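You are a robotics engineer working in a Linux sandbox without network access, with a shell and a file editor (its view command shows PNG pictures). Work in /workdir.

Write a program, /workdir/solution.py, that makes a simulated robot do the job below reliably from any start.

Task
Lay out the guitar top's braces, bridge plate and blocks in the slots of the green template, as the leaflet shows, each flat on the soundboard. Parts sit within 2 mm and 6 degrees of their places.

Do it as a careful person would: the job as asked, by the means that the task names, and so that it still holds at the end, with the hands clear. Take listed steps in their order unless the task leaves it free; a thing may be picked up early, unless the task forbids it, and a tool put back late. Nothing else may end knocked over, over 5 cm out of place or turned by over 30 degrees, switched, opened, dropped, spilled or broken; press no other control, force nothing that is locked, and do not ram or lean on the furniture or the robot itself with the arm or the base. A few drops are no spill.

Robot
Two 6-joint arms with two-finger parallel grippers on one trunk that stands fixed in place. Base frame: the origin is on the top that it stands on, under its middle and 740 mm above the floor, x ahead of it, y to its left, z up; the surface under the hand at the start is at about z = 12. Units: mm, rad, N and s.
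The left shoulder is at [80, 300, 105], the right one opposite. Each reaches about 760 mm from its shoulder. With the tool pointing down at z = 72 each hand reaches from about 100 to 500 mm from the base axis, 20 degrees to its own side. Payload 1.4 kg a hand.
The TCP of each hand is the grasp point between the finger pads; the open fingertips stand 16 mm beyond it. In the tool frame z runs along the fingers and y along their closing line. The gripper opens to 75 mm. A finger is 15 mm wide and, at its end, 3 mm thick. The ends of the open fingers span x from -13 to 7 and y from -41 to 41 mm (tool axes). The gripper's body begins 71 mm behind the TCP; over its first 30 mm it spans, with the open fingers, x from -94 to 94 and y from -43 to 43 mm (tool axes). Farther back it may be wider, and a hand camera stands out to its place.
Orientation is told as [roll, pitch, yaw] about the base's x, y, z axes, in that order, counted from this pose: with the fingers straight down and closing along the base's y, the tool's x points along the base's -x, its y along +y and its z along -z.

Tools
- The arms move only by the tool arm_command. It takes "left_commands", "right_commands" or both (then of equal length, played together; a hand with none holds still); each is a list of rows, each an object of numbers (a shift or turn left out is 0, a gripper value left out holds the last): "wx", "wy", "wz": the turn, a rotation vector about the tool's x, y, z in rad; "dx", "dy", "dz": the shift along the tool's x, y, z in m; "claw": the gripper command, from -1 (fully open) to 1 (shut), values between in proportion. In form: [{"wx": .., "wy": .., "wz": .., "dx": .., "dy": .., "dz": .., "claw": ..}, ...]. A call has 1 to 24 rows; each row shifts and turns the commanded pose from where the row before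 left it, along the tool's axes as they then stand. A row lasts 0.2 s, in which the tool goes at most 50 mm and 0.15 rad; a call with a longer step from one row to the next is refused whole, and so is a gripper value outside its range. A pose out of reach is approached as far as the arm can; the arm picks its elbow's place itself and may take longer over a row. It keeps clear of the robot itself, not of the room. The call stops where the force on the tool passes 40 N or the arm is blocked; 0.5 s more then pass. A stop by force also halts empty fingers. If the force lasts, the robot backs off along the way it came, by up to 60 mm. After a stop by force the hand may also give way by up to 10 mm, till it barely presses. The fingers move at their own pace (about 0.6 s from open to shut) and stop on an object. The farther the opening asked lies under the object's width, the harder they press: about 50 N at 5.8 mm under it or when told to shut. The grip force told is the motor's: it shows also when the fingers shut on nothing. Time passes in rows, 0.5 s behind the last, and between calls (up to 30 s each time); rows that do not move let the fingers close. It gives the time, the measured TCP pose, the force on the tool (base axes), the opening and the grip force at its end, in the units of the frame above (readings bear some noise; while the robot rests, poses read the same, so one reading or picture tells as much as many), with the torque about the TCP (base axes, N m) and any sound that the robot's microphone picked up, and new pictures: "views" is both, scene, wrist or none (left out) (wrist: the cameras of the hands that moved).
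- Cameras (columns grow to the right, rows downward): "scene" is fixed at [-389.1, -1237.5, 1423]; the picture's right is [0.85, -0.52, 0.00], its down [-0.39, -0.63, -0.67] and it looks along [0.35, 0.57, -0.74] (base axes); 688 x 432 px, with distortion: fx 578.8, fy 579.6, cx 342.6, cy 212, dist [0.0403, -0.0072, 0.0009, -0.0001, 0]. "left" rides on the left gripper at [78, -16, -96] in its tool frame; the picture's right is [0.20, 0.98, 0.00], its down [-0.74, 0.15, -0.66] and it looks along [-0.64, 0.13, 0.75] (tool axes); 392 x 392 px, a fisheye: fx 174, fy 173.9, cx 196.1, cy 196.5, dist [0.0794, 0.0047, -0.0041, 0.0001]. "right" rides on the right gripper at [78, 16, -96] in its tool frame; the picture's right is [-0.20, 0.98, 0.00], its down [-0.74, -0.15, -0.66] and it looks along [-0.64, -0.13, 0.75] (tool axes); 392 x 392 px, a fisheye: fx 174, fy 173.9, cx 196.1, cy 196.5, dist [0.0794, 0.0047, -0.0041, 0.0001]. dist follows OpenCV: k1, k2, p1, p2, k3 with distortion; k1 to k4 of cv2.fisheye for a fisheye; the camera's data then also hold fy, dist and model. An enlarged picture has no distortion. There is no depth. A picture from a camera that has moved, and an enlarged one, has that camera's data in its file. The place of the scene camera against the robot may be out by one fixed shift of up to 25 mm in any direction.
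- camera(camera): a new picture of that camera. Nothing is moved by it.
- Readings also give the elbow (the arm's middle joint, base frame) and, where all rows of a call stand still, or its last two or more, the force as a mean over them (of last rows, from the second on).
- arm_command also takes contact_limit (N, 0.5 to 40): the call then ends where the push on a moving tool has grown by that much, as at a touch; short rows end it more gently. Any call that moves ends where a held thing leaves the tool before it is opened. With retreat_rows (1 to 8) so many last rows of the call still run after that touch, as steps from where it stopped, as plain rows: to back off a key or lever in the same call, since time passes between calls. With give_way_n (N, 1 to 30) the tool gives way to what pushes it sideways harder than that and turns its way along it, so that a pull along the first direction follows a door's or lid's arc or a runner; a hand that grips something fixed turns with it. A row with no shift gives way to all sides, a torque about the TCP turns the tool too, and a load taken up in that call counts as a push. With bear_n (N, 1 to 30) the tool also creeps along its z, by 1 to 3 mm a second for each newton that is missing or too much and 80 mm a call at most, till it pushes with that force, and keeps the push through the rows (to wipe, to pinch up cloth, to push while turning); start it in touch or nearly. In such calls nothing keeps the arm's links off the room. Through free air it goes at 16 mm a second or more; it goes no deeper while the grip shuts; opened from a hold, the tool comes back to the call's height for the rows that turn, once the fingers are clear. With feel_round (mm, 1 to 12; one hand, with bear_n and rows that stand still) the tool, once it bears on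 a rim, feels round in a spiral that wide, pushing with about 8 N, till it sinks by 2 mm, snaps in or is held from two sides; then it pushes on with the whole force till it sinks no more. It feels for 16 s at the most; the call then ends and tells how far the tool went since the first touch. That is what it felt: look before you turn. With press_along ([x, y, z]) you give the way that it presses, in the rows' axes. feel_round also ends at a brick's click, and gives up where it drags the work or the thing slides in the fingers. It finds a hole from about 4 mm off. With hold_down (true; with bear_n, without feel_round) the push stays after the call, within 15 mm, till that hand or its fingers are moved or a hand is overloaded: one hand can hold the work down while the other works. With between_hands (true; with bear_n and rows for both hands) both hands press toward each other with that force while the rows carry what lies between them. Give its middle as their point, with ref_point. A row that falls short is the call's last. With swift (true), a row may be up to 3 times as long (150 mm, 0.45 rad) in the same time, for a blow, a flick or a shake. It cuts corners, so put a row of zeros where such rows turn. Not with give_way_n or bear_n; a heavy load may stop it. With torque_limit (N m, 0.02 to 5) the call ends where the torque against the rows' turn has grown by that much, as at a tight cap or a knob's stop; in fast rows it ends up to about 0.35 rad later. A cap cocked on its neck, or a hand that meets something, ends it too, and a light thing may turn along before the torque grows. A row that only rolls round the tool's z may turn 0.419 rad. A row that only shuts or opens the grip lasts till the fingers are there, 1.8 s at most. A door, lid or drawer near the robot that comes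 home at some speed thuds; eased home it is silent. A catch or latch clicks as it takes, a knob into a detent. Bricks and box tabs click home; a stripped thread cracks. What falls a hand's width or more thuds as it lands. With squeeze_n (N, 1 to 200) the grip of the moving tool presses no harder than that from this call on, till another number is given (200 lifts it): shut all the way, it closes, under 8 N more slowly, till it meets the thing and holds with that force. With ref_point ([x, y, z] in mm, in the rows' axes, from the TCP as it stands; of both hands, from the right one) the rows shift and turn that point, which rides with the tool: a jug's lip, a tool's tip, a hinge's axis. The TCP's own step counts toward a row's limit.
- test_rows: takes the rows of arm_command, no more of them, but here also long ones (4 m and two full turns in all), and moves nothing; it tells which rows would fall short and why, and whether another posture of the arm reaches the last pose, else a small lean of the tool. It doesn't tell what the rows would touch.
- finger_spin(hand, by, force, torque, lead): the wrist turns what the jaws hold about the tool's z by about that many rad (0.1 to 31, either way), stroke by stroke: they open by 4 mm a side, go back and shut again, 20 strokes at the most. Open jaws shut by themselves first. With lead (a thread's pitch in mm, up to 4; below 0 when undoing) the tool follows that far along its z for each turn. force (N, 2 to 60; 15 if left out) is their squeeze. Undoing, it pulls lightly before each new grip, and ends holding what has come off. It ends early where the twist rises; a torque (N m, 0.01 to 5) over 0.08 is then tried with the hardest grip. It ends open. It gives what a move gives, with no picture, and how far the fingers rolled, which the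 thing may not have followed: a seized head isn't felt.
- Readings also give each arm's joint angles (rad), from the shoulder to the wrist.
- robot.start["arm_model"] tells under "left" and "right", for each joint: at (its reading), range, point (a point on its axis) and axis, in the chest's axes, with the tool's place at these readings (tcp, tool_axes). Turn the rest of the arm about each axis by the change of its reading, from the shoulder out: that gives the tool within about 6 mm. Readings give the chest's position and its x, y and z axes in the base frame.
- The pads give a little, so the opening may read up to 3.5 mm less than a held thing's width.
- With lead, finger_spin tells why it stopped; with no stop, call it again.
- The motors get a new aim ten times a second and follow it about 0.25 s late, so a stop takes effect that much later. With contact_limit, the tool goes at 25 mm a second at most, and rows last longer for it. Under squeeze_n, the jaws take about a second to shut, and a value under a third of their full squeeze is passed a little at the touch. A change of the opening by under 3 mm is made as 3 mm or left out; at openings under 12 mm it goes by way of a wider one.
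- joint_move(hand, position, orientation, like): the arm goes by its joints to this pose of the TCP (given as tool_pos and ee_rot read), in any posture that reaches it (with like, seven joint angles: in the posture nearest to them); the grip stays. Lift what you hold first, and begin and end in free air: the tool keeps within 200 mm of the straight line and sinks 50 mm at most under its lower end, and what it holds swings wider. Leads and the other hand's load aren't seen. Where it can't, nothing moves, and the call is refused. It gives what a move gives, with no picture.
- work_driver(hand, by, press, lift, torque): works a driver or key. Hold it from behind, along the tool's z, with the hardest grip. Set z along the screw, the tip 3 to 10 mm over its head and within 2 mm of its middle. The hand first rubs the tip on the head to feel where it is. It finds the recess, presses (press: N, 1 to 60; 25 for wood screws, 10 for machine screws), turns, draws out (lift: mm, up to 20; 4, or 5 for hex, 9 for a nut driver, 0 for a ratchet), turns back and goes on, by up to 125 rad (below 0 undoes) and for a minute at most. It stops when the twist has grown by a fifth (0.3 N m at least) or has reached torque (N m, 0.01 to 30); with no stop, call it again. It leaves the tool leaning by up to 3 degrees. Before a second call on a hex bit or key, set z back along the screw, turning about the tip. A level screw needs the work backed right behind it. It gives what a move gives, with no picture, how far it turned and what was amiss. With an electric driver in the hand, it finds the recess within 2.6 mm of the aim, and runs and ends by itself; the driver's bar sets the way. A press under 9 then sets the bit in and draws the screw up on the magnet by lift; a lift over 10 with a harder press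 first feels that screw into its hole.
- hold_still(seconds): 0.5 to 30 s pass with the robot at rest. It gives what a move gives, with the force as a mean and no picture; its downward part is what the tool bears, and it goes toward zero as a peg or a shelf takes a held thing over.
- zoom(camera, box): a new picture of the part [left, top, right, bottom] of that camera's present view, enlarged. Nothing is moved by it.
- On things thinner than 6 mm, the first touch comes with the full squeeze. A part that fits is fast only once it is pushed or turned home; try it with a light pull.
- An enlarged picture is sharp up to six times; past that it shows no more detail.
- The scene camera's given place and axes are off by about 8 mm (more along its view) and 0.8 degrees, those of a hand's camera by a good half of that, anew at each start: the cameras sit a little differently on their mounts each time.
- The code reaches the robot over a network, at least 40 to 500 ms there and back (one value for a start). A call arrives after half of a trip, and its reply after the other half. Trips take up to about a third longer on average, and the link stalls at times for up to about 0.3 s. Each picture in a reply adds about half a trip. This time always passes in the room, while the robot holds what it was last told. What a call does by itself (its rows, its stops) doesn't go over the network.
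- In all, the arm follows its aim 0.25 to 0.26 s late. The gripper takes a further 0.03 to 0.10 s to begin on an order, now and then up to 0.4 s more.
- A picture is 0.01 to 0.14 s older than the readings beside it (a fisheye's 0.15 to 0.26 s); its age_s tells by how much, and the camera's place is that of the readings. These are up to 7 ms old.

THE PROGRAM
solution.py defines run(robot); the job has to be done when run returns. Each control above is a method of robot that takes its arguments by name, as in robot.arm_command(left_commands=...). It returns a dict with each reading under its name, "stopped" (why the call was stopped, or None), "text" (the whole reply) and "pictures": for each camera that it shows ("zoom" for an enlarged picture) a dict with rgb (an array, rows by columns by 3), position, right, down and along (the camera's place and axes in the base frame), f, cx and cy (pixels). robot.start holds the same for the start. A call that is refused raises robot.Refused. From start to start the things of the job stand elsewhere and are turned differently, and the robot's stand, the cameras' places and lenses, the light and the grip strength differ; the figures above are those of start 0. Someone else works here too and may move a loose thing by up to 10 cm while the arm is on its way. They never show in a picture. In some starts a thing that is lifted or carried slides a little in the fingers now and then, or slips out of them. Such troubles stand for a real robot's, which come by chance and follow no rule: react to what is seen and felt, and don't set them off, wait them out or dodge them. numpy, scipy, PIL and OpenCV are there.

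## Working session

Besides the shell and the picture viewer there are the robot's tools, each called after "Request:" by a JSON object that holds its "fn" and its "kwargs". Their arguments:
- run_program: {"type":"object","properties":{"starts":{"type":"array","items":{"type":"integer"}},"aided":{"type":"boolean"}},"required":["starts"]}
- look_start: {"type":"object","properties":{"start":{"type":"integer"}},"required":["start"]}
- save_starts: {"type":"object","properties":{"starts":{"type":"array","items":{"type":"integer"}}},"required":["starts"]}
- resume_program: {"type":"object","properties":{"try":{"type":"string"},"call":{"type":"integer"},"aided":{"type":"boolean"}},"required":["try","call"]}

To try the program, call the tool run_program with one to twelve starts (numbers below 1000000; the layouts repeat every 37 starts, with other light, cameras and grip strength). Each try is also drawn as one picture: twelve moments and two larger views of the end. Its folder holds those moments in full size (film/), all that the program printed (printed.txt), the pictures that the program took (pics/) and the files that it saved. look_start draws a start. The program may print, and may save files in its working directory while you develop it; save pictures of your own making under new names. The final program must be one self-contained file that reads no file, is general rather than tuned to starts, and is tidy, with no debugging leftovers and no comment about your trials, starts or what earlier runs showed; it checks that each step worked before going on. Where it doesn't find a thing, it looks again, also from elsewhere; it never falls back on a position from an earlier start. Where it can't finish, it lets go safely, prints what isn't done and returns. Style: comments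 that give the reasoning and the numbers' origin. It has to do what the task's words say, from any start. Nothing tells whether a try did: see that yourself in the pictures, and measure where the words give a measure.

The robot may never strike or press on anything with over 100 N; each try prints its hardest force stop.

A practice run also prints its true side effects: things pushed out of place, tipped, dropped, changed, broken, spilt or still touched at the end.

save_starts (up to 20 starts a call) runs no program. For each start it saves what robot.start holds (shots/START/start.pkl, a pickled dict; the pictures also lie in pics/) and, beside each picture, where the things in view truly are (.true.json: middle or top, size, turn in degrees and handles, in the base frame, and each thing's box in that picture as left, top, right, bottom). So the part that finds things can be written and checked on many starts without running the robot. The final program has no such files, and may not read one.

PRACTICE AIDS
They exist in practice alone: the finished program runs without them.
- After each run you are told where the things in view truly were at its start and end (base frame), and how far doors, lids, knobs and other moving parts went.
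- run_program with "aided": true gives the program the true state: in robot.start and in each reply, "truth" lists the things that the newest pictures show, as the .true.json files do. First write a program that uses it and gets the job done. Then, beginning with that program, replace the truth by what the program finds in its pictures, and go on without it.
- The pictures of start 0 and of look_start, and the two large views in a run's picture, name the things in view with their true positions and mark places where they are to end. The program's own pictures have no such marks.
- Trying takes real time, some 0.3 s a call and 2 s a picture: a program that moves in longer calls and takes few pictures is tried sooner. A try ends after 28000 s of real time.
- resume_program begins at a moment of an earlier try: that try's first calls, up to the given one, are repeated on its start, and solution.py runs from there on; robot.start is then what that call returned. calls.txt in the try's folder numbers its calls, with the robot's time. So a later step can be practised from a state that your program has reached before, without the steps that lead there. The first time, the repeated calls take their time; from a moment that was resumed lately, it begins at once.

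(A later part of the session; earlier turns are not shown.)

```bash
cd /workdir; cat src/80_job*
```

```text
# ----------------------------------------------------------------------------------------------
# The job
# ----------------------------------------------------------------------------------------------

Way = collections.namedtuple("Way", "arm grasps seat")  # the grasps with which an arm can seat a part
Carry = collections.namedtuple("Carry", "cost arm grasp goal", defaults=(np.inf, None, None, None))


def cheapest(carries):
    return min(carries, key=lambda carry: carry.cost, default=Carry())


def thinned(grasps, count):
    """About so many of the grasps: all of the best, and ever fewer of the worse."""
    if len(grasps) <= count:
        return grasps
    return grasps[np.unique(np.geomspace(1, len(grasps), count).round().astype(int)) - 1]


def next_stance(stance):
    """The stance to bring a part into: upright, or first onto its side if it is upside down."""
    return next(other for other in stance.shape.stances if other.up @ stance.up >= 0)


def resting(taken, stance):
    """The pose in which a part, taken up in one stance, is let go to lie in another.

    A hand cannot swing a low part through a full right angle, but gravity does the last 14 degrees.
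    """
    short = 0.25 * (not stance.shape.tall) * stance.pose[:3, :3] @ taken.up
    rest = aligning(UP + short, UP) @ stance.pose
    return shift(z=-lowest(stance.shape, rest)) @ rest


def off_floor(grasps, rest):
    """Those of the grasps that keep the hand off the floor while the part rests like this."""
    balls = hand_balls(grasps[0].stance.width)
    return grasps[(place_each(rest @ inverse(grasps.grip), balls[:, :3])[..., 2] - balls[:, 3]).min(1) > -2.5]


class Job(Handler):
    """Decides which hand takes which part where."""

    RELAY_COST = 3.0  # of laying a part down and taking it anew, in the units of a grasp's cost
    DETOUR_COST = 100.0  # of doing so where it cannot yet be seated from
    AWKWARD_COST = 4.5  # a grasp that costs more meets a small part so slantwise that it may topple it

    def __init__(self, robot):
        super().__init__(robot)
        self.draws = collections.Counter()  # how often the part for each slot was drawn nearer

    def ways_to_seat(self, part, slot):
        ways = []
        for arm, seat in itertools.product(self.arms, slot.seats):
            pose, grasps = self.template_pose @ seat, grasps_of(part.shape.stances[0], True)
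            grasps = grasps[self.can_put(arm, part, pose, grasps)]
            leads = np.mean([self.can_lead(arm, part, pose, grasps.grip, lead) for lead in part.shape.leads], 0)
            grasps.cost += 2 * (1 - leads) + 4 * np.maximum(0.4 - arm.room(arm.solve(pose @ grasps.tool)), 0)
            if leads.any():
                ways.append(Way(arm, best_first(grasps[leads > 0]), seat))
        return ways

    def ways_to_raise(self, stance):
        """Ways to swing a toppled part into its next stance."""
        rest = resting(stance, next_stance(stance))
        swings = [off_floor(grasps_of(each, False), rest) for each in stance.shape.stances_at(stance.pose)]
        return [Way(arm, grasps[grasps.square], None) for arm in self.arms for grasps in swings if grasps.square.any()]

    def holds(self, part, slack):
        """Pairs of an arm and grasps with which it can take a part from where it lies."""
        holds = []
        for arm, stance in itertools.product(self.arms, part.stances):
            grasps = grasps_of(stance, False)
            grasps = grasps[arm.room(arm.solve(part.pose @ grasps.tool)) > 0.05]
            grasps = best_first(np.concatenate([grasps[grasps.square], thinned(grasps[~grasps.square], 3000)]))
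            holds.append((arm, grasps[self.can_take(arm, part, part.pose, grasps, slack)]))
        return [(arm, grasps) for arm, grasps in holds if len(grasps)]

    def get_at(self, part, slot):
        """Holds on a part, closer to tall things if need be. Where all are awkward, draw it nearer and give None."""
        awkward = []
        for slack in (0, 10, 20):
            holds = self.holds(part, slack)
            if any(grasps.cost[0] < self.AWKWARD_COST for _, grasps in holds):
                return holds
            if self.draws[slot] < 4 and self.draw_nearer(part, slack):
                self.draws[slot] += 1
                return None
            awkward = awkward or holds
        return awkward

    def free_spots(self, part, rest):
        """Poses for a part that rests like this on bare bench, and a cost for how tight it is there."""
        space, cells = self.space, self.space.cells
        vacated = part.shape.distance(place(inverse(part.pose), cells + 3 * UP)) < 18
        vacated &= part.lowest < 4 and not part.served
        room = np.minimum.reduce([distance_transform_edt(space.bare | vacated, space.CELL) - space.CELL / 2,
                                  space.distance_to_board(cells), space.distance_to_parts(cells, part),
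                                  space.distance_to_base(cells)])
        reach = np.min([norm(cells - arm.linkage.foot) for arm in self.arms], 0)
        handy = (170 < reach) & (reach < 560) & (norm(cells) > 175) & (cells[..., 0] > 20)  # and clear of the mast
        middles = cells[(room > 15) & handy]
        yaws = np.radians(np.arange(0, 360, 10)) + self.random.uniform(0, 1, (len(middles), 1))
        spots = flat_pose(middles[:, :1], middles[:, 1:2], 0, yaws).reshape(-1, 4, 4) @ rest
        margins = space.look_up(room, place_each(spots, part.shape.outline)).min(1)
        chosen = self.random.permutation(np.flatnonzero(margins > 12))[:2000]
        return spots[chosen], (np.maximum(30 - margins[chosen], 0) / 10) ** 2

    def best_grasps(self, check, arm, part, spots, grasps):
        """For each spot, the cost of the best grasp that passes a check (infinite if none does), and that grasp."""
        grasps = thinned(grasps, 40)
        reached = arm.room(arm.solve(lifted(part.shape, spots)[:, None] @ inverse(grasps.grip))) > 0.15
        costs, best = np.full(len(spots), np.inf), np.zeros(len(spots), int)
        for _ in range(3):
            rows = np.flatnonzero(reached.any(1) & (costs == np.inf))
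            best[rows] = reached[rows].argmax(1)
            reached[rows, best[rows]] = False
            costs[rows] = np.where(check(arm, part, spots[rows], grasps[best[rows]]), grasps.cost[best[rows]], np.inf)
        return costs, grasps[best]

    def plan_relay(self, part, holds, stance, ways):
        """Where to lay a part in a stance so that it can go on from there, or at least lies nearer to both arms."""
        rest = resting(holds[0][1][0].stance, stance)
        spots, costs = self.free_spots(part, rest)
        settled = spots @ inverse(rest) @ stance.pose
        onward = [self.best_grasps(self.can_take, way.arm, part, settled, way.grasps)[0]
                  for way in (ways if stance.upright else self.ways_to_raise(stance))]
        detour = self.DETOUR_COST + np.max([norm(spots[:, :3, 3] - arm.linkage.foot) for arm in self.arms], 0) / 20
        costs += np.min([detour, *onward], 0) + norm(spots[:, :3, 3] - part.middle) / 500 + self.RELAY_COST
        carries = []
        for arm, grasps in holds:
            grasps = off_floor(grasps, rest)
            if len(grasps):
                extras, best = self.best_grasps(self.can_put, arm, part, spots, grasps)
                carries += [Carry(cost + extra / 2, arm, grasp, spot)
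                            for cost, extra, grasp, spot in zip(costs, extras, best, spots) if extra < np.inf]
        return cheapest(carries)

    def is_free(self, part, spot):
        """Look whether a spot is still bare."""
        covered = self.space.bare & (part.shape.distance(place(inverse(spot), self.space.cells)) < 5)
        self.take_in(self.look_with_either(place(spot, part.shape.corners), 230).look())
        return self.space.bare[covered].all()

    def relay(self, part, holds, stance, ways, limit=np.inf):
        """Move a part to a better place on the bench, if that can be done at a cost under the limit."""
        for _ in range(8):
            carry = self.plan_relay(part, holds, stance, ways)
            if carry.cost >= limit:
                break
            log('plan relay', part.shape.name, limit, carry.cost, carry.arm.side, carry.grasp.square, carry.grasp.cost, pp(carry.grasp.tool), carry.grasp.stance.width, pp(carry.goal))  #DEV
            if self.is_free(part, carry.goal):
                self.pick(carry.arm, part, carry.grasp)
                self.lay_down(carry.arm, carry.goal)
                if carry.grasp.stance.up @ stance.up < 1:  # it may have fallen over again
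                    self.lose(part)
                return True
        return False

    def put_away(self, arm, ways=()):
        """Lay the held part down wherever there is room."""
        held = np.rec.array([(np.eye(4), arm.grip, arm.stance, 0, 0, False, 0)], GRASP)
        carry = self.plan_relay(arm.part, [(arm, held)], arm.stance, ways)
        if carry.arm is None:
            raise Setback(f"no room to lay the {arm.part.shape.name} down")
        self.lay_down(arm, carry.goal)

    def plan_handover(self, part, giver, grasps):
        """How the other hand can take a bar from the giver, across the next side: a carry and that hand's grasp.

        The bar is held out half way round, so that each hand leans 45 degrees to its own side.
        """
        taker, count, stance = self.other(giver), 20000, next_stance(grasps[0].stance)
        gives, takes = (self.random.choice(each[each.square], count).view(np.recarray)
                        for each in (grasps, grasps_of(stance, False)))
        middles = self.random.uniform((180, -150, 75, 0), (450, 150, 120, 2 * np.pi), (count, 4))
        poses = flat_pose(*middles.T) @ aligning(stance.up + grasps[0].stance.up, UP)
        wrists = [place_each(poses @ each.tool, arm.linkage.wrist_in_tool[None])[:, 0]
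                  for arm, each in ((giver, gives), (taker, takes))]
        apart = (wrists[0] - wrists[1])[:, 1]
        spacing = abs(gives.tool[:, 0, 3] - takes.tool[:, 0, 3])
        costs = gives.cost + takes.cost - abs(apart) / 100 - np.minimum(spacing, 60) / 10
        rows = np.flatnonzero((apart * np.sign(giver.linkage.foot[1]) > 200) & (spacing > 40))
        rows = rows[self.can_put(giver, part, poses[rows], gives[rows])
                    & self.can_take(taker, part, poses[rows], takes[rows])]
        return [(Carry(costs[row], giver, gives[row], poses[row]), takes[row]) for row in rows]

    def hand_over(self, part, holds, ways):
        """Turn a toppled bar that is too long to be taken by its ends, if both hands can get at it."""
        plans = [plan for arm, grasps in holds if grasps.square.any() for plan in self.plan_handover(part, arm, grasps)]
        if plans:
            carry, grasp = min(plans, key=lambda plan: plan[0].cost)
            log('plan handover', part.shape.name, len(plans), carry.cost, carry.arm.side, pp(carry.grasp.tool), pp(grasp.tool), pp(carry.goal))  #DEV
            self.pick(carry.arm, part, carry.grasp)
            self.travel(carry.arm, carry.arm.solve(carry.goal @ inverse(carry.arm.grip)))
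            self.pick(self.other(carry.arm), part, grasp)
            self.put_away(self.other(carry.arm), ways)
        return bool(plans)

    def advance(self, part, slot):
        """Carry a part once: to its slot if that can be done, else to a better place. Tells whether it was the slot."""
        if part.shape.thin and part.rubs < 3 and abs(self.offsets(part, slot)).max() < 8:
            part.rubs += 1
            self.rub_home(part, self.nearest_seat(part, slot))
            return True
        part.pose = shift(z=max(-part.lowest, 0)) @ part.pose  # it cannot lie in the bench, as it may seem to
        ways, stance, part.rubs = self.ways_to_seat(part, slot), part.stances[0], 0
        if not ways:
            raise Setback(f"no hand gets to the slot of the {part.shape.name}")
        if not stance.upright:
            print(f"The {part.shape.name} has to be set upright.")
        direct = cheapest(Carry(grasp.cost, arm, grasp, seat)
                          for arm, grasps, seat in ways if stance.upright and not part.served
                          for grasp in grasps[self.can_take(arm, part, part.pose, grasps)][:1])
        holds = self.get_at(part, slot) if direct.cost > self.RELAY_COST + 1 else []
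        if holds is None:
            return False
        if holds and self.relay(part, holds, next_stance(stance), ways, direct.cost):
            return False
        if holds and not stance.upright and (self.relay(part, holds, stance, ways, self.DETOUR_COST)
                                             or self.hand_over(part, holds, ways)
                                             or self.relay(part, holds, stance, ways)):
            return False
        if direct.arm is None:
            raise Setback(f"no way to move the {part.shape.name}")
        log('plan direct', part.shape.name, direct.cost, direct.arm.side, pp(direct.grasp.grip))  #DEV
        self.pick(direct.arm, part, direct.grasp)
        self.seat_part(direct.arm, direct.goal)
        return True

    def free_hands(self):
        """Lift the empty hands, and lay down what is still held; where there is no room, just under the hand."""
        for arm in sorted(self.arms, key=lambda arm: arm.part is not None):
            for attempt in range(6):
                with contextlib.suppress(Setback):
                    if arm.part is not None and attempt < 4:
                        arm.lift(lifted(arm.part.shape, arm.part.pose) @ inverse(arm.grip))
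                        self.put_away(arm)
                    elif arm.part is not None:
                        arm.lower(shift(z=LOW_THINGS - arm.part.lowest) @ arm.tool, LOW_THINGS + 10)
                        self.let_go(arm)
                    elif arm.tool[2, 3] < 130:
                        self.let_go(arm)
                    break

    def loose(self, slot):
        """The nearest known part that would fit a slot and sits in none."""
        seat = self.template_pose @ slot.seat
        return min((part for part in self.parts if part.shape is slot.shape and part.slot is None),
                   key=lambda part: norm(seat[:3, 3] - part.middle), default=None)

    def find(self, slot, lost=None):
        """A part for a slot. If none is known, search: round where one was lost, then the whole bench afresh."""
        for radius in (130, 2000):
            if self.loose(slot) is None:
                if lost is not None or radius > 130:
                    self.doubt(lost.middle if lost else self.template_pose[:3, 3], radius)
                self.search([slot.shape], lost.middle if lost else None)
        return self.loose(slot)

    def fill(self, slot):
        """Get a part into a slot, starting afresh from what is seen after each setback."""
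        part, setbacks = None, 0
        for _ in range(25):
            part = self.find(slot, part)
            if part is None or setbacks > 10:
                return
            log('=====', SLOTS.index(slot), slot.shape.name, pp(part.pose))  #DEV
            self.arms[0].send([self.arms[0].aim]); checkpoint(self)  #DEV
            try:
                if not self.sits(part, slot) and not self.advance(part, slot):
                    continue
            except Setback as setback:
                log('SETBACK', sys.exc_info()[1])  #DEV
                print(f"Setback with the {slot.shape.name}: {setback}.")
                setbacks += 1
                self.free_hands()
            if norm((part.middle - self.nearest_seat(part, slot)[:3, 3])[:2]) < 20:
                self.inspect(part, slot)
            else:
                self.lose(part)
            if part.slot is slot:
                return

    def open_slots(self):
        return [slot for slot in SLOTS if all(part.slot is not slot for part in self.parts)]

    def work(self):
        """Fill the slots in the leaflet's order, check them all, and go over what is amiss again."""
        self.begin()
        self.search(SHAPES)
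        for slot in SLOTS:
            if slot.shape.tall:  # a block that is not known could be knocked over by what is carried past
                self.find(slot)
        compare(self.parts)  #DEV
        for _ in range(3):
            for slot in self.open_slots():
                if slot.shape is not UPPER_CROSS or all(other.shape is not LOWER_CROSS for other in self.open_slots()):
                    self.fill(slot)
            log('===== check')  #DEV
            for part in sorted((part for part in self.parts if part.slot), key=lambda part: part.slot.seat[0, 3]):
                if part.shape is not LOWER_CROSS:  # the upper one cannot sit unless this does
                    self.inspect(part, part.slot)
            if not self.open_slots():
                break

    def withdraw(self):
        for arm in self.arms * 2:
            with contextlib.suppress(Setback):
                self.park(arm)


def run(robot):
    job = Job(robot)
    job = restore(robot)[0] or job  #DEV
    try:
        job.work()
    except Setback as setback:
        print(f"Stopped: {setback}.")
    job.withdraw()
    left = [slot.shape.name for slot in job.open_slots()]
    print(f"Not in their slots: {', '.join(left)}." if left else "All parts sit in their slots.")
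```

```bash
cd /workdir; cat src/70_handling*
```

```text
# ----------------------------------------------------------------------------------------------
# Taking a part up, laying it down and seating it
# ----------------------------------------------------------------------------------------------

CARRY_HEIGHT = 46.0  # of a carried part's underside: clear of the low things and the seated braces
RELEASE = 8.0  # how far the fingers open to let go
FULL_PITCH = 0.14  # of a part as it enters its slot


def raised(tool, rise):
    """Tool poses drawn back along the fingers till they are so much higher."""
    return tool @ shift(z=rise / tool[..., 2, 2])


def lowest(shape, poses):
    return place_each(poses, shape.corners)[..., 2].min(-1)


def lifted(shape, poses):
    """A part's poses at the carrying height over the given ones."""
    return shift(z=np.maximum(CARRY_HEIGHT - lowest(shape, poses), 15)) @ poses


def squared(stance, grip):
    """A part's pose in the tool's frame once flat pads have turned it straight and centred it."""
    across, tips = grip[:3, :3] @ stance.across, shift(z=FINGERTIP_Z)
    grip = tips @ aligning(across, (0, across[1], 0)) @ inverse(tips) @ grip
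    return shift(y=-place(grip, stance.shape.middle)[1]) @ grip


def tipped(shape, end, side, x=0.0, y=0.0, z=0.0, roll=1.0, pitch=1.0):
    """Poses of a part, in its seat's frame, with the corner at one end and side (1 or -1) lowest.

    That corner lies x and y toward its walls and z higher than when seated. Roll and pitch count
    in full tilts: at these the corner hangs 2 mm under its neighbour, and the part's first 30 mm
    alone dip into the slot.
    """
    corner = shift(end * shape.length / 2, side * shape.width / 2)
    tilt = turn(1, end * pitch * FULL_PITCH) @ turn(0, -side * roll * min(0.28, 2 / shape.width))
    return corner @ shift(end * x, side * y, z) @ tilt @ inverse(corner)


def insertion(shape, end, side, lever):
    """The poses at which a part, held `lever` mm from its leading end, is aimed to work it into its slot.

    The slot has half a mm of play and the arm errs by two. So the lowest corner is dipped in well
    away from the walls, and pushed against the side wall and then the end wall; the soft joints take
    up what is aimed too far (0.4 N for each mm). From there the part is let down flat and rocked.
    """
    dip = 1 + lever / 30  # a long part pivots between the pads, so it can be aimed deeper
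    rim = SLOT_DEPTH - 2  # the corner's height while the other side lies on the rim
    level = (dip - 1) / lever / FULL_PITCH
    return tipped(shape, end, side, *np.transpose([
        (-3, -2, 7, 1, 1), (-3, -2, rim - 0.7 * dip, 1, 1), (-3, 8, rim - 1.2 * dip, 1, 1),
        (-3, 1, -dip, 0.5, 1), (7, 1, -dip, 0.3, 1), (3, 0.5, -dip - 1, 0.3, level),
        (1, -3, -1.5, -0.3, 0), (0, 3, -1.5, 0.3, 0), (0, 0, -3, 0, 0)]))


class Handler(Survey):
    """The single steps of handling a part. Each checks itself, and raises a Setback if it has not worked."""

    def __init__(self, robot):
        super().__init__(robot)
        self.snags = []  # places where a grasp has failed

    def view_part(self, arm, part, doubt):
        """An enlarged view of what shows of a part that may lie `doubt` mm off."""
        points = place(part.pose, part.shape.edge_points)
        points = points[View(arm.first_picture, arm).shows(points)]
        if len(points) < 10:
            raise Setback(f"the {part.shape.name} is out of sight")
        return arm.zoom(grown(points, doubt))

    def track(self, views, part, spread, wider=None, least=0.5):
        """Fit a part anew, near where it was."""
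        outline = Silhouette(part.shape, self.solids(part))
        fit = outline.refit(views, part.pose, spread, spread if wider is None else wider, self.random)
        keep('track', views[-1], part.shape, part.pose, fit, outline.solids)  #DEV
        log('track', part.shape.name, fit.share, fit.count, tw(inverse(part.pose) @ fit.pose).round(1), 'z', fit.pose[2, 3])  #DEV
        if fit.share < least:
            raise Setback(f"the {part.shape.name} is not where it was")
        part.pose = fit.pose

    def track_held(self, arm, view, square=True):
        """See how the part lies in the hand. Square pads keep it straight, but it may slide between them."""
        askew, spread = 0.05 if arm.stance.height < 8 else 0.01, arm.stance.spread
        if square:
            self.track([view], arm.part, spread(3, 0.3, 0.4, 0.02, 0.02, askew), spread(6, 0.3, 4, 0.02, 0.15, askew))
        else:
            self.track([view], arm.part, spread(5, 1, 2, 0.2, 0.1, 0.05))
        arm.grip = inverse(arm.tool) @ arm.part.pose

    def can_take(self, arm, part, poses, grasps, slack=0.0):
        """Which grasps are feasible for a part in a pose, or in one pose each. Places that have failed come last.

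        With slack, the hand may come closer to tall things, and need not be able to rise straight up.
        """
        tools, straight_up = poses @ grasps.tool, grasps.square & (slack == 0)
        away = np.where(straight_up[:, None, None], lifted(part.shape, poses) @ grasps.tool, tools)
        good = self.space.feasible(arm, [tools, raised(tools, CARRY_HEIGHT), away], grasps.opening, part, slack=slack)
        failures = (norm(tools[:, None, :2, 3] - np.reshape(self.snags, (-1, 3))[:, :2]) < 14).sum(1)
        return good & (failures == failures[good].min(initial=99))

    def can_put(self, arm, part, poses, grasps):
        tools = [pose @ inverse(grasps.grip) for pose in (poses, lifted(part.shape, poses))]
        return self.space.feasible(arm, tools, np.array([stance.width + RELEASE for stance in grasps.stance]), part)

    def can_lead(self, arm, part, seat, grips, lead, gap=2.0):
        """With which grips a part can be tipped into a seat with that corner first."""
        tools = seat @ insertion(part.shape, *lead, part.shape.length / 2)[::2, None] @ inverse(grips)
        return self.space.feasible(arm, tools, np.full(len(grips), part.shape.width), part, None, gap)

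    def feel_floor(self, arm, part, grasp):
        """Touch what lies under the fingertips, since pictures tell heights poorly. Gives the pose to shut them in."""
        tool, stance = part.pose @ grasp.tool, grasp.stance
        corners = place(tool, [(x, y * (grasp.opening / 2 + 3), FINGERTIP_Z) for x in FINGERTIP_X for y in (-1, 1)])
        planned = corners[:, 2].min()
        between = place(stance.pose @ grasp.tool, FINGERTIP_Z * UP)
        underside = place(part.pose @ inverse(stance.pose), between * [1, 0, 0])  # of the part, between the fingers
        floors = np.r_[self.floor_under(corners, -4), self.floor_under(corners, 4), [STAND_HEIGHT] * int(part.served)]
        above = shift(z=floors.max() + 4 - planned) @ tool
        if underside[2] > floors.max() + 6 or not arm.lower(above, np.ptp(floors) + 9):
            return tool
        felt = planned + (arm.tool - tool)[2, 3] + 0.3  # the hand bends by that much at a touch
        rise = np.clip(felt - floors[abs(felt - floors).argmin()], -2, 3)
        beneath = floors[abs(floors + rise - underside[2]).argmin()]
        # A level part lies on that floor, but on the template it may hang into a slot.
        if part.level and abs(beneath + rise - underside[2]) < 4 and beneath < TEMPLATE_HEIGHT:
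            rise += beneath - underside[2]
        log('floor at', felt, 'part', underside[2], np.unique(floors), 'rise', rise, 'planned', planned, part.level)  #DEV
        part.pose = shift(z=rise) @ part.pose
        proud = underside[2] + rise + stance.height - felt
        if proud < 2:
            self.snags.append(underside)
            raise Setback(f"something lies under the fingers beside the {part.shape.name}")
        if part.served:  # the fingers stay over the stand if the part lies on it, and go deep if it leans against it
            planned += 0.8 if part.level else -4
        elif proud < 4.5 and felt > BOARD_HEIGHT:  # too little stands out to keep the fingertips off the template
            return shift(z=felt - corners[:, 2].min()) @ tool
        return shift(z=max(planned + rise, felt + 0.6) - corners[:, 2].min()) @ tool

    def approach(self, arm, part, stance, tool, height):
        """Bring the hand to this height over a pose, told in a part's frame, and see on the way where the part is."""
        sway, tilt = (1.5, 0.01) if part.level else (3, 0.05)
        self.travel(arm, arm.solve(raised(part.pose @ tool, CARRY_HEIGHT)))
        arm.settle()
        self.track([self.view_part(arm, part, 12)], part, stance.spread(5, 5, sway, tilt, tilt, 0.03), least=0.62)
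        arm.glide(raised(part.pose @ tool, height), rest=3)
        self.track([self.view_part(arm, part, 6)], part, stance.spread(1, 1, 1, tilt / 2, tilt / 2, 0.02))

    def pick(self, arm, part, grasp):
        """Take a part from where it lies, or from the other hand."""
        shape, stance, handed = part.shape, grasp.stance, self.other(arm).part is part
        arm.open_to(grasp.opening)
        self.approach(arm, part, stance, grasp.tool, stance.height - grasp.tips + 3)
        tool = part.pose @ grasp.tool if stance.height > LOW_THINGS else self.feel_floor(arm, part, grasp)
        arm.reach(tool)
        arm.open_to(0)
        log('shut', arm.opening, tw(inverse(tool) @ arm.tool).round(1))  #DEV
        # A part that is held askew reads wider; on the template that may as well be a pinched wall of a slot.
        straight = grasp.square and part.level or self.floor_under(part.corners).any()
        if not -3.6 < arm.opening - stance.width < (1.5 if straight else 6):
            self.snags.append(tool[:3, 3])
            raise Setback(f"the fingers missed the {shape.name}")
        if handed:
            self.let_go(self.other(arm))
        arm.part, arm.stance, part.served = part, stance, False
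        arm.grip = squared(stance, inverse(arm.tool) @ part.pose) if grasp.square and not handed else grasp.grip
        straight_up = lifted(shape, arm.tool @ arm.grip) @ inverse(arm.grip)
        arm.lift(straight_up if grasp.square else raised(arm.tool, CARRY_HEIGHT))
        self.track_held(arm, self.view_part(arm, part, 10), grasp.square and not handed)

    def drag(self, arm, part, tool, pulls):
        """Set the shut fingertips down on or by a part, and slide it by shifting their aim to each of the pulls."""
        touch = inverse(part.pose) @ shift(z=6) @ tool
        arm.open_to(0)
        self.approach(arm, part, part.stances[0], touch, 8)
        arm.lower(part.pose @ touch, 13)
        log('drag touch', (arm.tool - part.pose @ touch)[:3, 3] + 6 * UP, arm.force)  #DEV
        arm.glide(*shift(*pulls.T) @ arm.frames(arm.goal)[-1], pace=3)
        log('dragged', (arm.tool - part.pose @ touch)[:3, 3] + 6 * UP, arm.force)  #DEV
        arm.glide(arm.tool)
        arm.lift(shift(z=CARRY_HEIGHT) @ arm.tool)

    def strokes(self, arm, part, slack):
        """Ways to rake a part toward an arm: tool poses with pulls, best first.

        The shut fingers lean over a low end and stand on the bench behind it. Pushed higher up, it would topple.
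        """
        x, inward = part.shape.corners[:, 0], unit((arm.linkage.foot - part.middle) * [1, 1, 0])
        if abs(inward @ part.pose[:3, 0]) > 0.75:  # the fingers would slide off its end
            return []
        ends = np.array([part.corners[x == last].mean(0) - 4 * np.sign(last) * part.pose[:3, 0]
                         for last in (x.min(), x.max())])
        ends[:, 2], count = part.lowest, 60000
        ranges = np.transpose([(8, 33), (30, 70), (0.3, 1.05), (-0.6, 0.6), (-1.7, 1.7)])
        behind, pull, lean, aside, spin = self.random.uniform(*ranges, (count, 5)).T
        places = self.random.choice(ends, count) - np.outer(behind, inward)
        tips = flat_pose(*places.T, np.arctan2(-inward[1], -inward[0]) + aside)
        tools = tips @ turn(1, -lean) @ turn(2, spin) @ ON_FINGERTIPS
        tools = shift(z=abs(tools[:, 2, :2]) @ (6, 3)) @ tools  # onto the lowest corner of the tips
        pulls = np.outer(pull, inward)
        outlines = place(part.pose, part.shape.outline) + pulls[:, None]
        room = np.minimum(self.space.distance_to_parts(outlines, part), self.space.distance_to_board(outlines))
        gaps = part.shape.distance(place_each(inverse(part.pose) @ tools, SHUT_FINGERS))
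        rows = np.flatnonzero((room.min(1) > 8) & (gaps.min(1) > 3))
        stations = [tools[rows], raised(tools[rows], CARRY_HEIGHT + 6), shift(*pulls[rows].T) @ tools[rows]]
        rows = rows[self.space.feasible(arm, stations, np.zeros(len(rows)), part, slack=slack)]
        rows = rows[np.argsort((abs(aside) + lean + behind / 20 - pull / 50)[rows])]
        return list(zip(tools[rows], pulls[rows]))

    def draw_nearer(self, part, slack):
        """Drag a low part from afar, if that can be done: with shut fingers a hand can lean, and so reach, farther."""
        stance, arms = part.stances[0], self.nearest_first(part.middle)
        worth = stance.height < LOW_THINGS and norm(arms[0].linkage.foot - part.middle) > 480
        strokes = [(arm, *stroke) for arm in arms if worth for stroke in self.strokes(arm, part, slack)]
        if not strokes:
            return False
        arm, tool, pull = strokes[0]
        log('plan draw', part.shape.name, arm.side, pp(tool), pull)  #DEV
        self.drag(arm, part, tool, np.outer(np.arange(7) / 6, pull) + UP)
        part.pose = shift(*pull / 2) @ part.pose  # it swings round to trail the fingers
        self.track([self.view_part(arm, part, 30)], part, stance.spread(5, 5, 1.5, 0.01, 0.01, 0.1),
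                   stance.spread(12, 12, 1.5, 0.01, 0.01, 0.7), least=0.75)
        return True

    def rub_home(self, part, seat):
        """Push a thin part that is caught on its slot's rim home; too little of it stands out to be gripped."""
        spots = np.array([(x, 0, part.shape.height) for x in (-25, 25)])
        spot = max(spots, key=lambda spot: norm(place(seat, spot) - place(part.pose, spot)))
        way = (place(seat, spot) - place(part.pose, spot)) * [1, 1, 0]
        yaws = yaw_of(seat) + np.radians([90, -90, 45, 135, -45, -135])
        tools = shift(*place(part.pose, spot)) @ turn(2, yaws) @ ON_FINGERTIPS
        # Aimed 6 mm too far, the soft arm pushes hard enough; swinging that push about frees the corners.
        pulls = way + 6 * place_each(turn(2, np.radians([0, 60, 0, -60, 0])), unit(way)[None])[:, 0]
        log('plan rub', part.shape.name, spot, way)  #DEV
        for arm in self.nearest_first(part.middle):
            good = self.space.feasible(arm, [tools, raised(tools, CARRY_HEIGHT + 6)], np.zeros(len(tools)), part)
            if good.any():
                return self.drag(arm, part, tools[good][0], pulls - 2 * UP)
        raise Setback(f"no hand gets to the {part.shape.name}")

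    def let_go(self, arm):
        arm.glide(arm.tool)  # takes the strain out of the arm, which would else jump as the fingers open
        arm.part = arm.grip = None
        arm.open_to(arm.opening + RELEASE)
        arm.lift(raised(arm.tool, 35))

    def lay_down(self, arm, spot):
        """Put the held part on the bench in this pose; if that is a little tilted, it drops onto its face."""
        part = arm.part
        self.travel(arm, arm.solve(lifted(part.shape, spot) @ inverse(arm.grip)))
        arm.settle()
        touched = arm.lower(shift(z=7) @ spot @ inverse(arm.grip), 15)
        log('laid', touched, pp(inverse(spot) @ part.pose))  #DEV
        if not touched or part.lowest > 14:
            raise Setback(f"the {part.shape.name} did not come down on the bench")
        self.let_go(arm)
        foot = part.pose @ inverse(part.stances[0].pose)
        part.pose = flat_pose(*foot[:2, 3], part.lowest / 2, yaw_of(foot)) @ part.stances[0].pose

    def sight_seat(self, arm, seat):
        """See the held part and the template from one place. Gives the seat, told in the template's frame, as seen."""
        views = [arm.look(), self.view_part(arm, arm.part, 15)]
        self.track_held(arm, views[1])
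        return self.sight_template(views).pose @ seat

    def insert(self, arm, seat, end, side):
        """Work the held part into a seat, told in the base frame, with one corner first."""
        part, shape = arm.part, arm.part.shape
        # Set down askew on the rims first: that lays it level in the hand and tells its height.
        askew = seat @ shift(-3 * end, -2 * side, SLOT_DEPTH + 3)
        if shape is not UPPER_CROSS and arm.lower(askew @ inverse(arm.grip), 7):
            rest = inverse(seat) @ part.pose
            held = place(rest, inverse(arm.grip)[:3, 3] * [1, 0, 0])
            log('rim at', held[2], pp(rest))  #DEV
            if abs(held[2] - SLOT_DEPTH) < 5:
                arm.grip = inverse(arm.tool) @ seat @ flat_pose(*rest[:2, 3], SLOT_DEPTH - 0.3, yaw_of(rest))
        tools = seat @ insertion(shape, end, side, shape.length / 2 - end * inverse(arm.grip)[0, 3]) @ inverse(arm.grip)
        c = np.array([(1, 1, 0), (-1, 1, 0)]) * shape.size / 2 * (end, side, 1)  #DEV
        def show(tag): log(tag, ((place(inverse(seat) @ arm.tool @ arm.grip, c) - c) * (end, side, 1)).round(1), 'F', (arm.force @ seat[:3, :3] * (end, side, 1)).round())  #DEV
        arm.glide(tools[0], pace=6)
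        arm.glide(*tools[1:3], pace=2)
        show('side')  #DEV
        arm.glide(*tools[3:5], pace=2)
        show('end')  #DEV
        arm.glide(*tools[5:], pace=1.5)
        show('home')  #DEV

    def is_home(self, arm, seat, seen, leniency):
        """Whether the held part is in a seat, told in the template's frame and as it was seen.

        If it is gripped low, the fingertips meet the template before it is down. Then its height tells little,
        but it sinks in when let go over the slot.
        """
        held = inverse(arm.grip)[:3, 3] * [1, 0, 0]
        tips = place(inverse(arm.grip), [(x, 0, FINGERTIP_Z) for x in FINGERTIP_X])[:, 2].min()
        low = arm.part.shape.thin or tips < 2.5
        if low:
            seen = self.sight_template([arm.look()]).pose @ seat
        off = place(inverse(seen) @ arm.part.pose, held) - held
        log('OFF', arm.part.shape.name, off.round(1), arm.force, 'tips', tips)  #DEV
        limits = (2.2, 1, 7) if low else (5, 3, 0.7 + max(SLOT_DEPTH + 0.5 - tips, 0))
        return (np.r_[abs(off[:2]), off[2]] - leniency < limits).all()

    def seat_part(self, arm, seat):
        """Carry the held part to a seat, told in the template's frame, and leave it there."""
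        part, seen = arm.part, self.template_pose @ seat
        hover = shift(z=24 if part.shape is UPPER_CROSS else 12)
        leads = [lead for lead in part.shape.leads if self.can_lead(arm, part, seen, arm.grip[None], lead, -5)[0]]
        leads.sort(key=lambda lead: -lead[0] * arm.grip[0, 0])  # the end on the camera's side is seen best
        if not leads:
            raise Setback(f"the {part.shape.name} is held too awkwardly")
        self.travel(arm, arm.solve(lifted(part.shape, seen) @ inverse(arm.grip)))
        for attempt, choice in enumerate((0, 1, 0, 2, 1)):
            arm.glide(hover @ seen @ inverse(arm.grip), pace=8)
            arm.settle()
            seen = self.sight_seat(arm, seat)
            self.insert(arm, seen, *leads[choice % len(leads)])
            if self.is_home(arm, seat, seen, 0.15 * attempt):
                self.let_go(arm)
                return
        raise Setback(f"the {part.shape.name} does not go into its slot")

    def nearest_seat(self, part, slot):
        seats = [self.template_pose @ seat for seat in slot.seats]
        return min(seats, key=lambda seat: norm(seat[:3, 0] - part.pose[:3, 0]))

    def offsets(self, part, slot):
        """How far each corner of a part lies from its place in a slot."""
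        return place(inverse(self.nearest_seat(part, slot)), part.corners) - part.shape.corners

    def sits(self, part, slot):
        """Whether a part lies in a slot as far as pictures tell; a corner that is caught on the rim lies 4 mm high."""
        return (abs(self.offsets(part, slot)) - part.shape.height / 60 < (1.9, 1.9, 2.7)).all()

    def view_aslant(self, arm, part, slant):
        """An enlarged view of a part on the template from one of its sides."""
        self.look_at(arm, part.corners, 190 + 0.3 * part.shape.length, unit(UP + slant * part.pose[:3, 1]))
        view = arm.zoom(grown(part.corners, 20))
        self.pin([arm.look(), view])
        return view

    def inspect(self, part, slot):
        """Look for a part at a slot. Note that it sits in it, where else it lies, or that it is lost.

        It takes views from two sides to tell a part that lies too high from one that lies aside.
        """
        seat, views, seen = self.nearest_seat(part, slot), [], None
        near, far = self.nearest_first(seat[:3, 3])
        part.slot = None
        for arm, slant in ((near, 0.7), (near, -0.7), (far, 0.7), (far, -0.7), (near, 0.4), (near, -0.4)):
            with contextlib.suppress(Setback):
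                part.pose = seat
                views.append(self.view_aslant(arm, part, slant))
                if np.ptp([np.arctan2(*place(inverse(seat), view.eye)[1:]) for view in views]) > 0.4:
                    self.track(views, part, (1, 1, 2, 0.05, 0.05, 0.01), (4, 4, 3, 0.3, 0.1, 0.03), least=0.6)
                    log('INSPECT', part.shape.name, len(views), abs(place(inverse(seat), part.corners) - part.shape.corners).max(0).round(1))  #DEV
                    if self.sits(part, slot):
                        part.pose, part.slot = seat, slot
                        return
                    if seen is not None:
                        return
                    seen = part.pose
        if seen is None:
            self.lose(part)
        else:
            part.pose = seen
```

```bash
cd /workdir; cat src/60_survey*
```

```text
# ----------------------------------------------------------------------------------------------
# Getting to know the bench
# ----------------------------------------------------------------------------------------------

class Part:
    """A part of the kit that was found, with its pose in the base frame."""

    def __init__(self, shape, pose, served=False):
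        self.shape, self.pose = shape, shape.right_way_up(pose)
        self.served = served  # whether it may lie on or against a stand
        self.slot = None  # once it was seen to sit in one
        self.rubs = 0  # how often it was pushed toward one

    @property
    def stances(self):
        return self.shape.stances_at(self.pose)

    @property
    def level(self):
        return abs(self.pose[2, :3]).max() > np.cos(0.06)

    @property
    def solid(self):
        return moved_planes(self.shape.planes, self.pose)

    @property
    def corners(self):
        return place(self.pose, self.shape.corners)

    @property
    def lowest(self):
        return self.corners[:, 2].min()

    @property
    def middle(self):
        return place(self.pose, self.shape.middle)


class Survey:
    """Moves the arms about, and finds the template and the parts with the hands' cameras."""

    OVER_BLOCKS = 85.0
    # For the first, second and third close look at a patch: its slant, and the share of an outline that
    # has to fit. The first is strict, to keep other kits' things out; later ones allow for shade and glare.
    CLOSE_LOOKS = ((0.6, 0.8), (-0.5, 0.73), (0.0, 0.62))

    def __init__(self, robot):
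        self.robot = robot
        self.arms = [Arm(robot, side) for side in ("left", "right")]
        self.space = Space(self.arms)
        self.parts = self.space.parts
        self.template = Template()
        self.calibration = None
        self.random = self.space.random
        self.patches = []  # of wood colour, not yet explained
        self.examined = []  # patches that showed no missing part, once for each close look
        self.seen_from = np.full(self.space.bare.shape, np.inf)  # the least distance from which each cell was seen
        self.spilt = False  # whether a part may have come to lie on the work board

    @property
    def template_pose(self):
        return self.calibration.template_pose

    def other(self, arm):
        return self.arms[arm is self.arms[0]]

    def nearest_first(self, point):
        return sorted(self.arms, key=lambda arm: norm(arm.linkage.foot - point))

    def park(self, arm):
        if norm(arm.q - arm.folded()) > 0.2:
            arm.follow(self.space.route(arm, arm.folded()), rest=0)

    def travel(self, arm, posture, floor=LOW_THINGS):
        """Take an arm to a posture by a free way, with the other one folded away unless it holds out a part."""
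        if self.other(arm).part is None:
            self.park(self.other(arm))
        arm.follow(self.space.route(arm, posture, floor), 25 if arm.part else 35)
        if norm((arm.tool - arm.frames(posture)[-1])[:3, 3]) > 5:
            arm.settle()
            arm.follow([posture])

    def look_at(self, arm, points, distance, toward=UP, spin=None):
        for posture in self.space.viewpoints(arm, np.atleast_2d(points), distance, toward, spin, self.OVER_BLOCKS)[:3]:
            with contextlib.suppress(Setback):
                return self.travel(arm, posture, self.OVER_BLOCKS)
        raise Setback("no place to look from")

    def look_round(self, arm):
        """Swing a folded arm round, and note the free space and the bench's colour. Gives the views."""
        views, cells = [], self.space.cells
        for azimuth in np.linspace(1.5, -0.9, 5):
            arm.follow([arm.folded(azimuth, 1.5)])
            views.append(arm.look())
        arm.follow([arm.folded()], rest=0)
        around = cells[(norm(cells - arm.linkage.foot) < 500) & (cells[..., 0] > 0)]
        colours = np.vstack([sample(view.rgb, view.project(around))[view.shows(around)] for view in views])
        arm.bench_warmth = np.median([arm.bench_warmth, *warmth(colours[bench_hued(colours)])])
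        for view in views:
            view.anchor(arm)
            self.space.carve(view, doubt=0.08)  # an uncalibrated hand is some degrees off
        return views

    def begin(self):
        """Fold the arms, look all round, and calibrate on the template."""
        if self.calibration: return  #DEV
        for arm in self.arms:
            mounted = arm.find_mount()
            drawn_in = arm.FOLDED + arm.q * [1, 0, 0, 0, 0, 1]
            arm.follow([drawn_in, arm.folded()])
            if not mounted and not arm.find_mount():
                raise Setback(f"the {arm.side} camera does not show its fingers")
        sweep = [(arm, view) for arm in self.arms for view in self.look_round(arm)]
        self.space.refresh()
        scene = View(self.robot.camera(camera="scene")["pictures"]["scene"])
        for view in [scene, *sorted((view for _, view in sweep), key=lambda v: -(greenness(v.rgb) > 0.15).sum())[:3]]:
            if self.calibrate(self.template.search(view, (300, 0), 600, np.radians(np.arange(0, 360, 4)))[0]):
                break
        else:
            raise Setback("the template was not found")
        self.space.forget()
        self.space.refresh(self.template_pose)
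        for arm, view in sweep:
            view.anchor(arm)
            self.take_in(view)
            keep('sweep', view)  #DEV

    def calibrate(self, guess):
        """Sight the template with both arms from several sides. Tells whether it is where guessed."""
        self.calibration = Calibration(self.arms, guess)
        for arm in self.nearest_first(guess[:3, 3]):
            inward = unit(arm.linkage.foot - guess[:3, 3])
            for distance, slant, spin in ((350, 0.5, 0), (240, 0.3, 1.5), (300, 0.9, -1.5), (220, 0.3, 0)):
                pose = self.template_pose
                with contextlib.suppress(Setback):
                    self.look_at(arm, place(pose, (20, 0, 0)), distance, unit(UP + slant * inward), spin)
                    view = arm.zoom(place(pose, self.template.points), least=0.5)
                    self.calibration.add(view, self.sight_template([view], 45))
                    self.calibration.solve()
            if not self.calibration.sightings[arm.side]:
                return False
        return True

    def sight_template(self, views, doubt=5):
        self.template.solids = [part.solid for part in self.parts if part.slot is None]
        self.template.filled = [part.slot for part in self.parts if part.slot]
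        fit = self.template.find(views, self.template_pose, doubt)
        keep('sight', views, fit)  #DEV
        log('sight', views[0].side, fit.share, fit.count, tw(inverse(self.template_pose) @ fit.pose))  #DEV
        if fit.share < 0.6 or fit.count < 50:
            raise Setback("the template does not show")
        return fit

    def pin(self, views):
        """Correct views from one place so that they show the template just where it is known to be."""
        motion = self.template_pose @ inverse(self.sight_template(views).pose)
        for view in views:
            view.correct(motion)

    def floor_under(self, points, margin=0.0):
        """The height of the bench, or of the work board or the template for points within `margin` mm of these."""
        beyond = self.template.look_up(self.template.beyond_outline, place(inverse(self.template_pose), points), 1e3)
        on_board = self.space.distance_to_board(points) < margin
        return np.select([beyond < margin, on_board], [TEMPLATE_HEIGHT, BOARD_HEIGHT])

    def within_reach(self, points):
        return (np.min([norm(points - arm.linkage.foot) for arm in self.arms], 0) < 760) & (points[..., 0] > -30)

    def solids(self, but=None):
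        """What may hide a part: the other parts, the hand that holds it, the work board, and the walls of a slot."""
        board = [(x, y, z) for x, y in itertools.product(*np.transpose(BOARD)[:2]) for z in (0, BOARD_HEIGHT)]
        sheet = [(x, y, z) for x, y in OUTLINE[::4] for z in (0, TEMPLATE_HEIGHT - 3.5)]
        under = self.template_pose @ shift(z=-TEMPLATE_HEIGHT)
        return ([part.solid for part in self.parts if part is not but]
                + [solid for arm in self.arms if arm.part for solid in gripper_solids(arm.tool, arm.opening)]
                + [moved_planes(hull_planes(points), under) for points in (board, sheet)])

    def wood_in(self, view, where=True):
        """A view's wood masks, and the patches in it that belong to no known part.

        The work board has wood colours of its own, so only a view that is pinned to it is searched there.
        """
        masks, pinned = wood_masks(view), view.correction is not None
        pixels = np.stack(np.meshgrid(*map(np.arange, view.size)), -1)
        bottom, middle, top = (view.on_level(pixels, z) for z in (0, BOARD_HEIGHT, TEMPLATE_HEIGHT))
        floors = np.where(self.floor_under(top, 3) == TEMPLATE_HEIGHT, TEMPLATE_HEIGHT, self.floor_under(middle, 3))
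        plain = where & (floors == 0) & (self.floor_under(bottom, 3) == 0)  # where no wood is to be expected
        if pinned:
            board = (floors == BOARD_HEIGHT) & (self.floor_under(middle, -2) == BOARD_HEIGHT) & view.clear_pixels(2)
            if board.any():  # it has the parts' hue, but is darker
                brighter = view.rgb[board, 1] > 1.2 * np.median(view.rgb[board, 1])
                masks["pale"][board] *= brighter | bleached(view.rgb, 0.93)[board]
            green = self.template.look_up(self.template.within_green, place(inverse(self.template_pose), top)) > 2
            plain |= board | green
        mm_per_pixel, patches = norm(middle - view.eye) / view.focal[0], []
        for wood in ("pale", "red"):
            wooden = masks[wood] > 0.5
            new = wooden & (plain | (floors > 0) * (pinned and wood == "red"))
            for part in self.parts:
                new[new] = ~hidden(view.eye, bottom[new], [part.solid], 2 if part.slot else 4)
            seeds = distance_transform_edt(new) > np.maximum(1, 1.2 / mm_per_pixel) * pinned  # less slivers at edges
            masks[wood][wooden & ~new] = 0.5
            if seeds.any():  # a patch is followed some way into the wood that belongs there, as across a slot
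                near = distance_transform_edt(~seeds) * mm_per_pixel < 6
                patches += patches_in(view, wood, wooden & near & (plain | pinned), floors * pinned)
        return masks, [patch for patch in patches if self.within_reach(patch.middle)
                       and (pinned or np.median(self.space.distance_to_board(patch.points)) > 7)]

    def take_in(self, view):
        """Note the free space, the bare bench and the wood that a wide view shows. Gives the wood's patches."""
        if self.spilt and norm(view.eye - self.template_pose[:3, 3]) < 450:
            with contextlib.suppress(Setback):
                self.pin([view])
        cells, (masks, patches) = self.space.cells, self.wood_in(view, ground_mask(view))
        distances = norm(cells - view.eye)
        better = ((distances < np.minimum(2.2 * view.eye[2], np.maximum(self.seen_from, 330)))
                  & (sample(view.clear_pixels(10).astype(np.float32), view.project(cells)) > 0.9))
        around = np.array([(x, y, 0) for x in (-3.3, 0, 3.3) for y in (-3.3, 0, 3.3)])
        if better.any():
            self.space.bare[better] = sample(masks["bench"], view.project(cells[better][:, None] + around)).min(1) > 0.5
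            self.seen_from[better] = distances[better]
        self.space.carve(view)
        self.space.refresh(self.template_pose)
        self.patches += patches
        keep('take_in', view, [(p.wood, p.points) for p in patches])  #DEV
        return patches

    def explained(self, patch):
        loose = [part.solid for part in self.parts if part.slot is None]
        return hidden(patch.eye, patch.points, loose, 6 + patch.distance / 40).mean() > 0.8

    def look_with_either(self, points, distance, toward=UP):
        """Look at points with the nearer empty hand, or else with the other. Gives the arm that does."""
        for arm in self.nearest_first(points.mean(0)):
            if arm.part is None:
                with contextlib.suppress(Setback):
                    self.look_at(arm, points, distance, toward)
                    return arm
        raise Setback("no place to look from")

    def side_view(self, a, b, slant, lengthwise=0.0):
        """The way from which to see the top and the handier side and end of a part that lies from a to b."""
        inward = min((arm.linkage.foot - (a + b) / 2 for arm in self.arms), key=norm)
        inward *= np.sign(norm(inward) - 230)  # close to its foot an arm can only look from farther out
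        across, along = (way * np.sign(dot(way, inward)) for way in (unit(np.cross(b - a, UP)), unit(b - a)))
        return unit(UP + slant * across + lengthwise * along)

    def same_patch(self, patch, others):
        """The one of the other patches that shows the same thing."""
        near = [other for other in others if patch.gap(other) < 30 and not self.explained(other)]
        if not near:
            raise Setback("the patch has gone")
        return min(near, key=patch.gap)

    def look_closely(self, patch, slant):
        """Gives the arm that has looked at a patch, its view, and the missing shapes that fit, each with its fit."""
        for spare in (0, 50, 100):  # step back while the patch runs out of the picture
            a, b = patch.ends(self.random)
            ends = np.array([a, b]) + np.outer((-spare, spare), unit(b - a))
            arm = self.look_with_either(ends, 190 + 0.3 * norm(ends[1] - ends[0]), self.side_view(a, b, slant))
            overview = arm.look()
            wide = self.same_patch(patch, self.take_in(overview))
            view = arm.zoom(grown(np.vstack([wide.points, ends]) if spare else wide.points, 12))
            view.correct(overview.correction)
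            masks, patches = self.wood_in(view)
            close = self.same_patch(wide, patches)
            patch.points = close.points
            if view.shows(grown(close.ends(self.random), 5)).all():
                shapes = dict.fromkeys(LOWER_CROSS if shape.notch else shape for shape in self.missing() + [SPACER])
                return arm, view, recognise(view, masks[patch.wood], close, shapes, self.solids(), self.random)
        raise Setback("the patch runs out of the picture")

    def examine(self, patch, slant, least):
        """Find out what makes a patch, and add it to the known parts if it is a missing one."""
        self.examined.append(patch)
        arm, view, found = self.look_closely(patch, slant)
        if not found or found[0][1].share < least:
            return
        part = Part(found[0][0], found[0][1].pose)
        if part.shape is not SPACER and part.pose[2, 2] < 0.98:
            # What seems to have toppled has to look so from another side too.
            arm, second, again = self.look_closely(patch, 0.0 if slant else 0.6)
            spread, rivals = (3, 3, 3, 0.02, 0.02, 0.02), {}
            for other, entries in ((second, found), (view, again)):
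                for shape, fit in entries[:3]:
                    check = Silhouette(shape, self.solids()).refit([other], fit.pose, spread, spread, self.random)
                    if fit.share + check.share > 2 * least:
                        rivals[Part(shape, fit.pose)] = (fit.error + check.error) / 2 + oddness(fit.pose)
            log('confirmed', [(p.shape.name, round(float(e), 2), pp(p.pose)[2:5]) for p, e in rivals.items()])  #DEV
            if not rivals:
                return
            part = min(rivals, key=rivals.get)
        if part.shape.notch:
            part = self.tell_cross_brace(arm, part)
        if part.shape is SPACER:
            self.examined += [patch] * (len(self.CLOSE_LOOKS) - 1)
        elif part.shape in self.missing():
            self.examined.pop()  # what is left of the patch is another thing
            self.adopt(arm, part)

    def adopt(self, arm, part):
        on_bench = not self.floor_under(part.corners).any()
        part.served = on_bench and part.shape.thin
        if on_bench and part.level and not part.served and part.lowest < 8:
            self.calibration.add_level(arm, part.middle * [1, 1, 0] + part.lowest * UP, 3)
        self.parts.append(part)
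        self.space.flat |= part.shape.distance(place(inverse(part.pose), self.space.cells)) < 30
        self.space.refresh(self.template_pose)

    def lose(self, part):
        """Forget a part that is not where it was thought to be."""
        self.parts.remove(part)
        self.space.bare &= part.shape.distance(place(inverse(shift(z=-part.lowest) @ part.pose), self.space.cells)) > 30

    def doubt(self, point, radius):
        """Forget what was seen of the bench round a point, so that a search looks there again."""
        self.spilt |= self.space.distance_to_board(point) < radius
        self.seen_from[norm((self.space.cells - point)[..., :2]) < radius] = np.inf
        self.examined = [patch for patch in self.examined if norm(patch.middle - point) > radius + 70]
        self.patches = []

    def tell_cross_brace(self, arm, part):
        """Which cross brace lies there and in which pose, by its notch. One in its foot shows only from aslant."""
        places = place(part.pose, [(NOTCH_X, 0, 8), (-NOTCH_X, 0, 8)])
        for slant in (None, 0.9, -0.9):
            if slant:
                arm = self.look_with_either(places, 190, self.side_view(*places, slant))
            view = arm.zoom(grown(places, 20))
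            outline = Silhouette(part.shape, self.solids())
            seen = fit_edges(outline, [view], part.pose, (4, 2, 1), (0.1, 3, 1, 0.01, 0.01, 0.01))
            signs = notch_signs(view, seen.pose)
            log('notch', signs.ravel(), pp(seen.pose))  #DEV
            keep('notch', view, seen.pose)  #DEV
            second, first = np.sort(signs.ravel())[-2:]
            face, end = np.unravel_index(signs.argmax(), (2, 2))
            if first > max(0.08, 2.5 * second):
                return Part((LOWER_CROSS, UPPER_CROSS)[face], part.pose @ turn(2, np.pi * end))
        raise Setback("the notch of a cross brace does not show")

    def missing(self):
        shapes = [slot.shape for slot in SLOTS]
        for part in self.parts:
            shapes.remove(part.shape)
        return shapes

    def search(self, shapes, near=None):
        """Look for missing parts of these shapes.

        Look twice at each patch of wood, then where the bench was seen worst, then at each patch again.
        """
        cells = self.space.cells
        for _ in range(80):
            woods = {shape.wood for shape in self.missing() if shape in shapes}
            self.patches = [patch for patch in self.patches if not self.explained(patch)]
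            if not woods:
                break
            here = min((arm.tool[:3, 3] for arm in self.arms), key=lambda point: point[2]) if near is None else near
            looks = {patch: sum(patch.gap(other) < 15 or patch is other for other in self.examined)
                     for patch in self.patches if patch.wood in woods}
            fewest = min(looks.values(), default=len(self.CLOSE_LOOKS))
            on_bench = (distance_transform_edt(~self.space.bare) < 6) | (self.floor_under(cells) > 0)
            on_bench &= self.within_reach(cells)
            poorly_seen = cv2.blur((on_bench & (self.seen_from > 380)).astype(np.float32), (15, 15)) * on_bench
            with contextlib.suppress(Setback):
                if fewest > 1 and poorly_seen.max() > 0.04:
                    target = cells.reshape(-1, 3)[(poorly_seen / (norm(cells - here) + 200)).argmax()]
                    self.seen_from[(norm(cells - target) < 80) & (self.seen_from > 380)] = 380
                    log('explore', target)  #DEV
                    self.take_in(self.look_with_either(target[None], 260).look())
                elif fewest < len(self.CLOSE_LOOKS):
                    nearest = min((patch for patch in looks if looks[patch] == fewest),
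                                  key=lambda patch: norm(patch.middle - here) + patch.distance)
                    self.examine(nearest, *self.CLOSE_LOOKS[fewest])
                else:
                    break
        self.calibration.solve()
```

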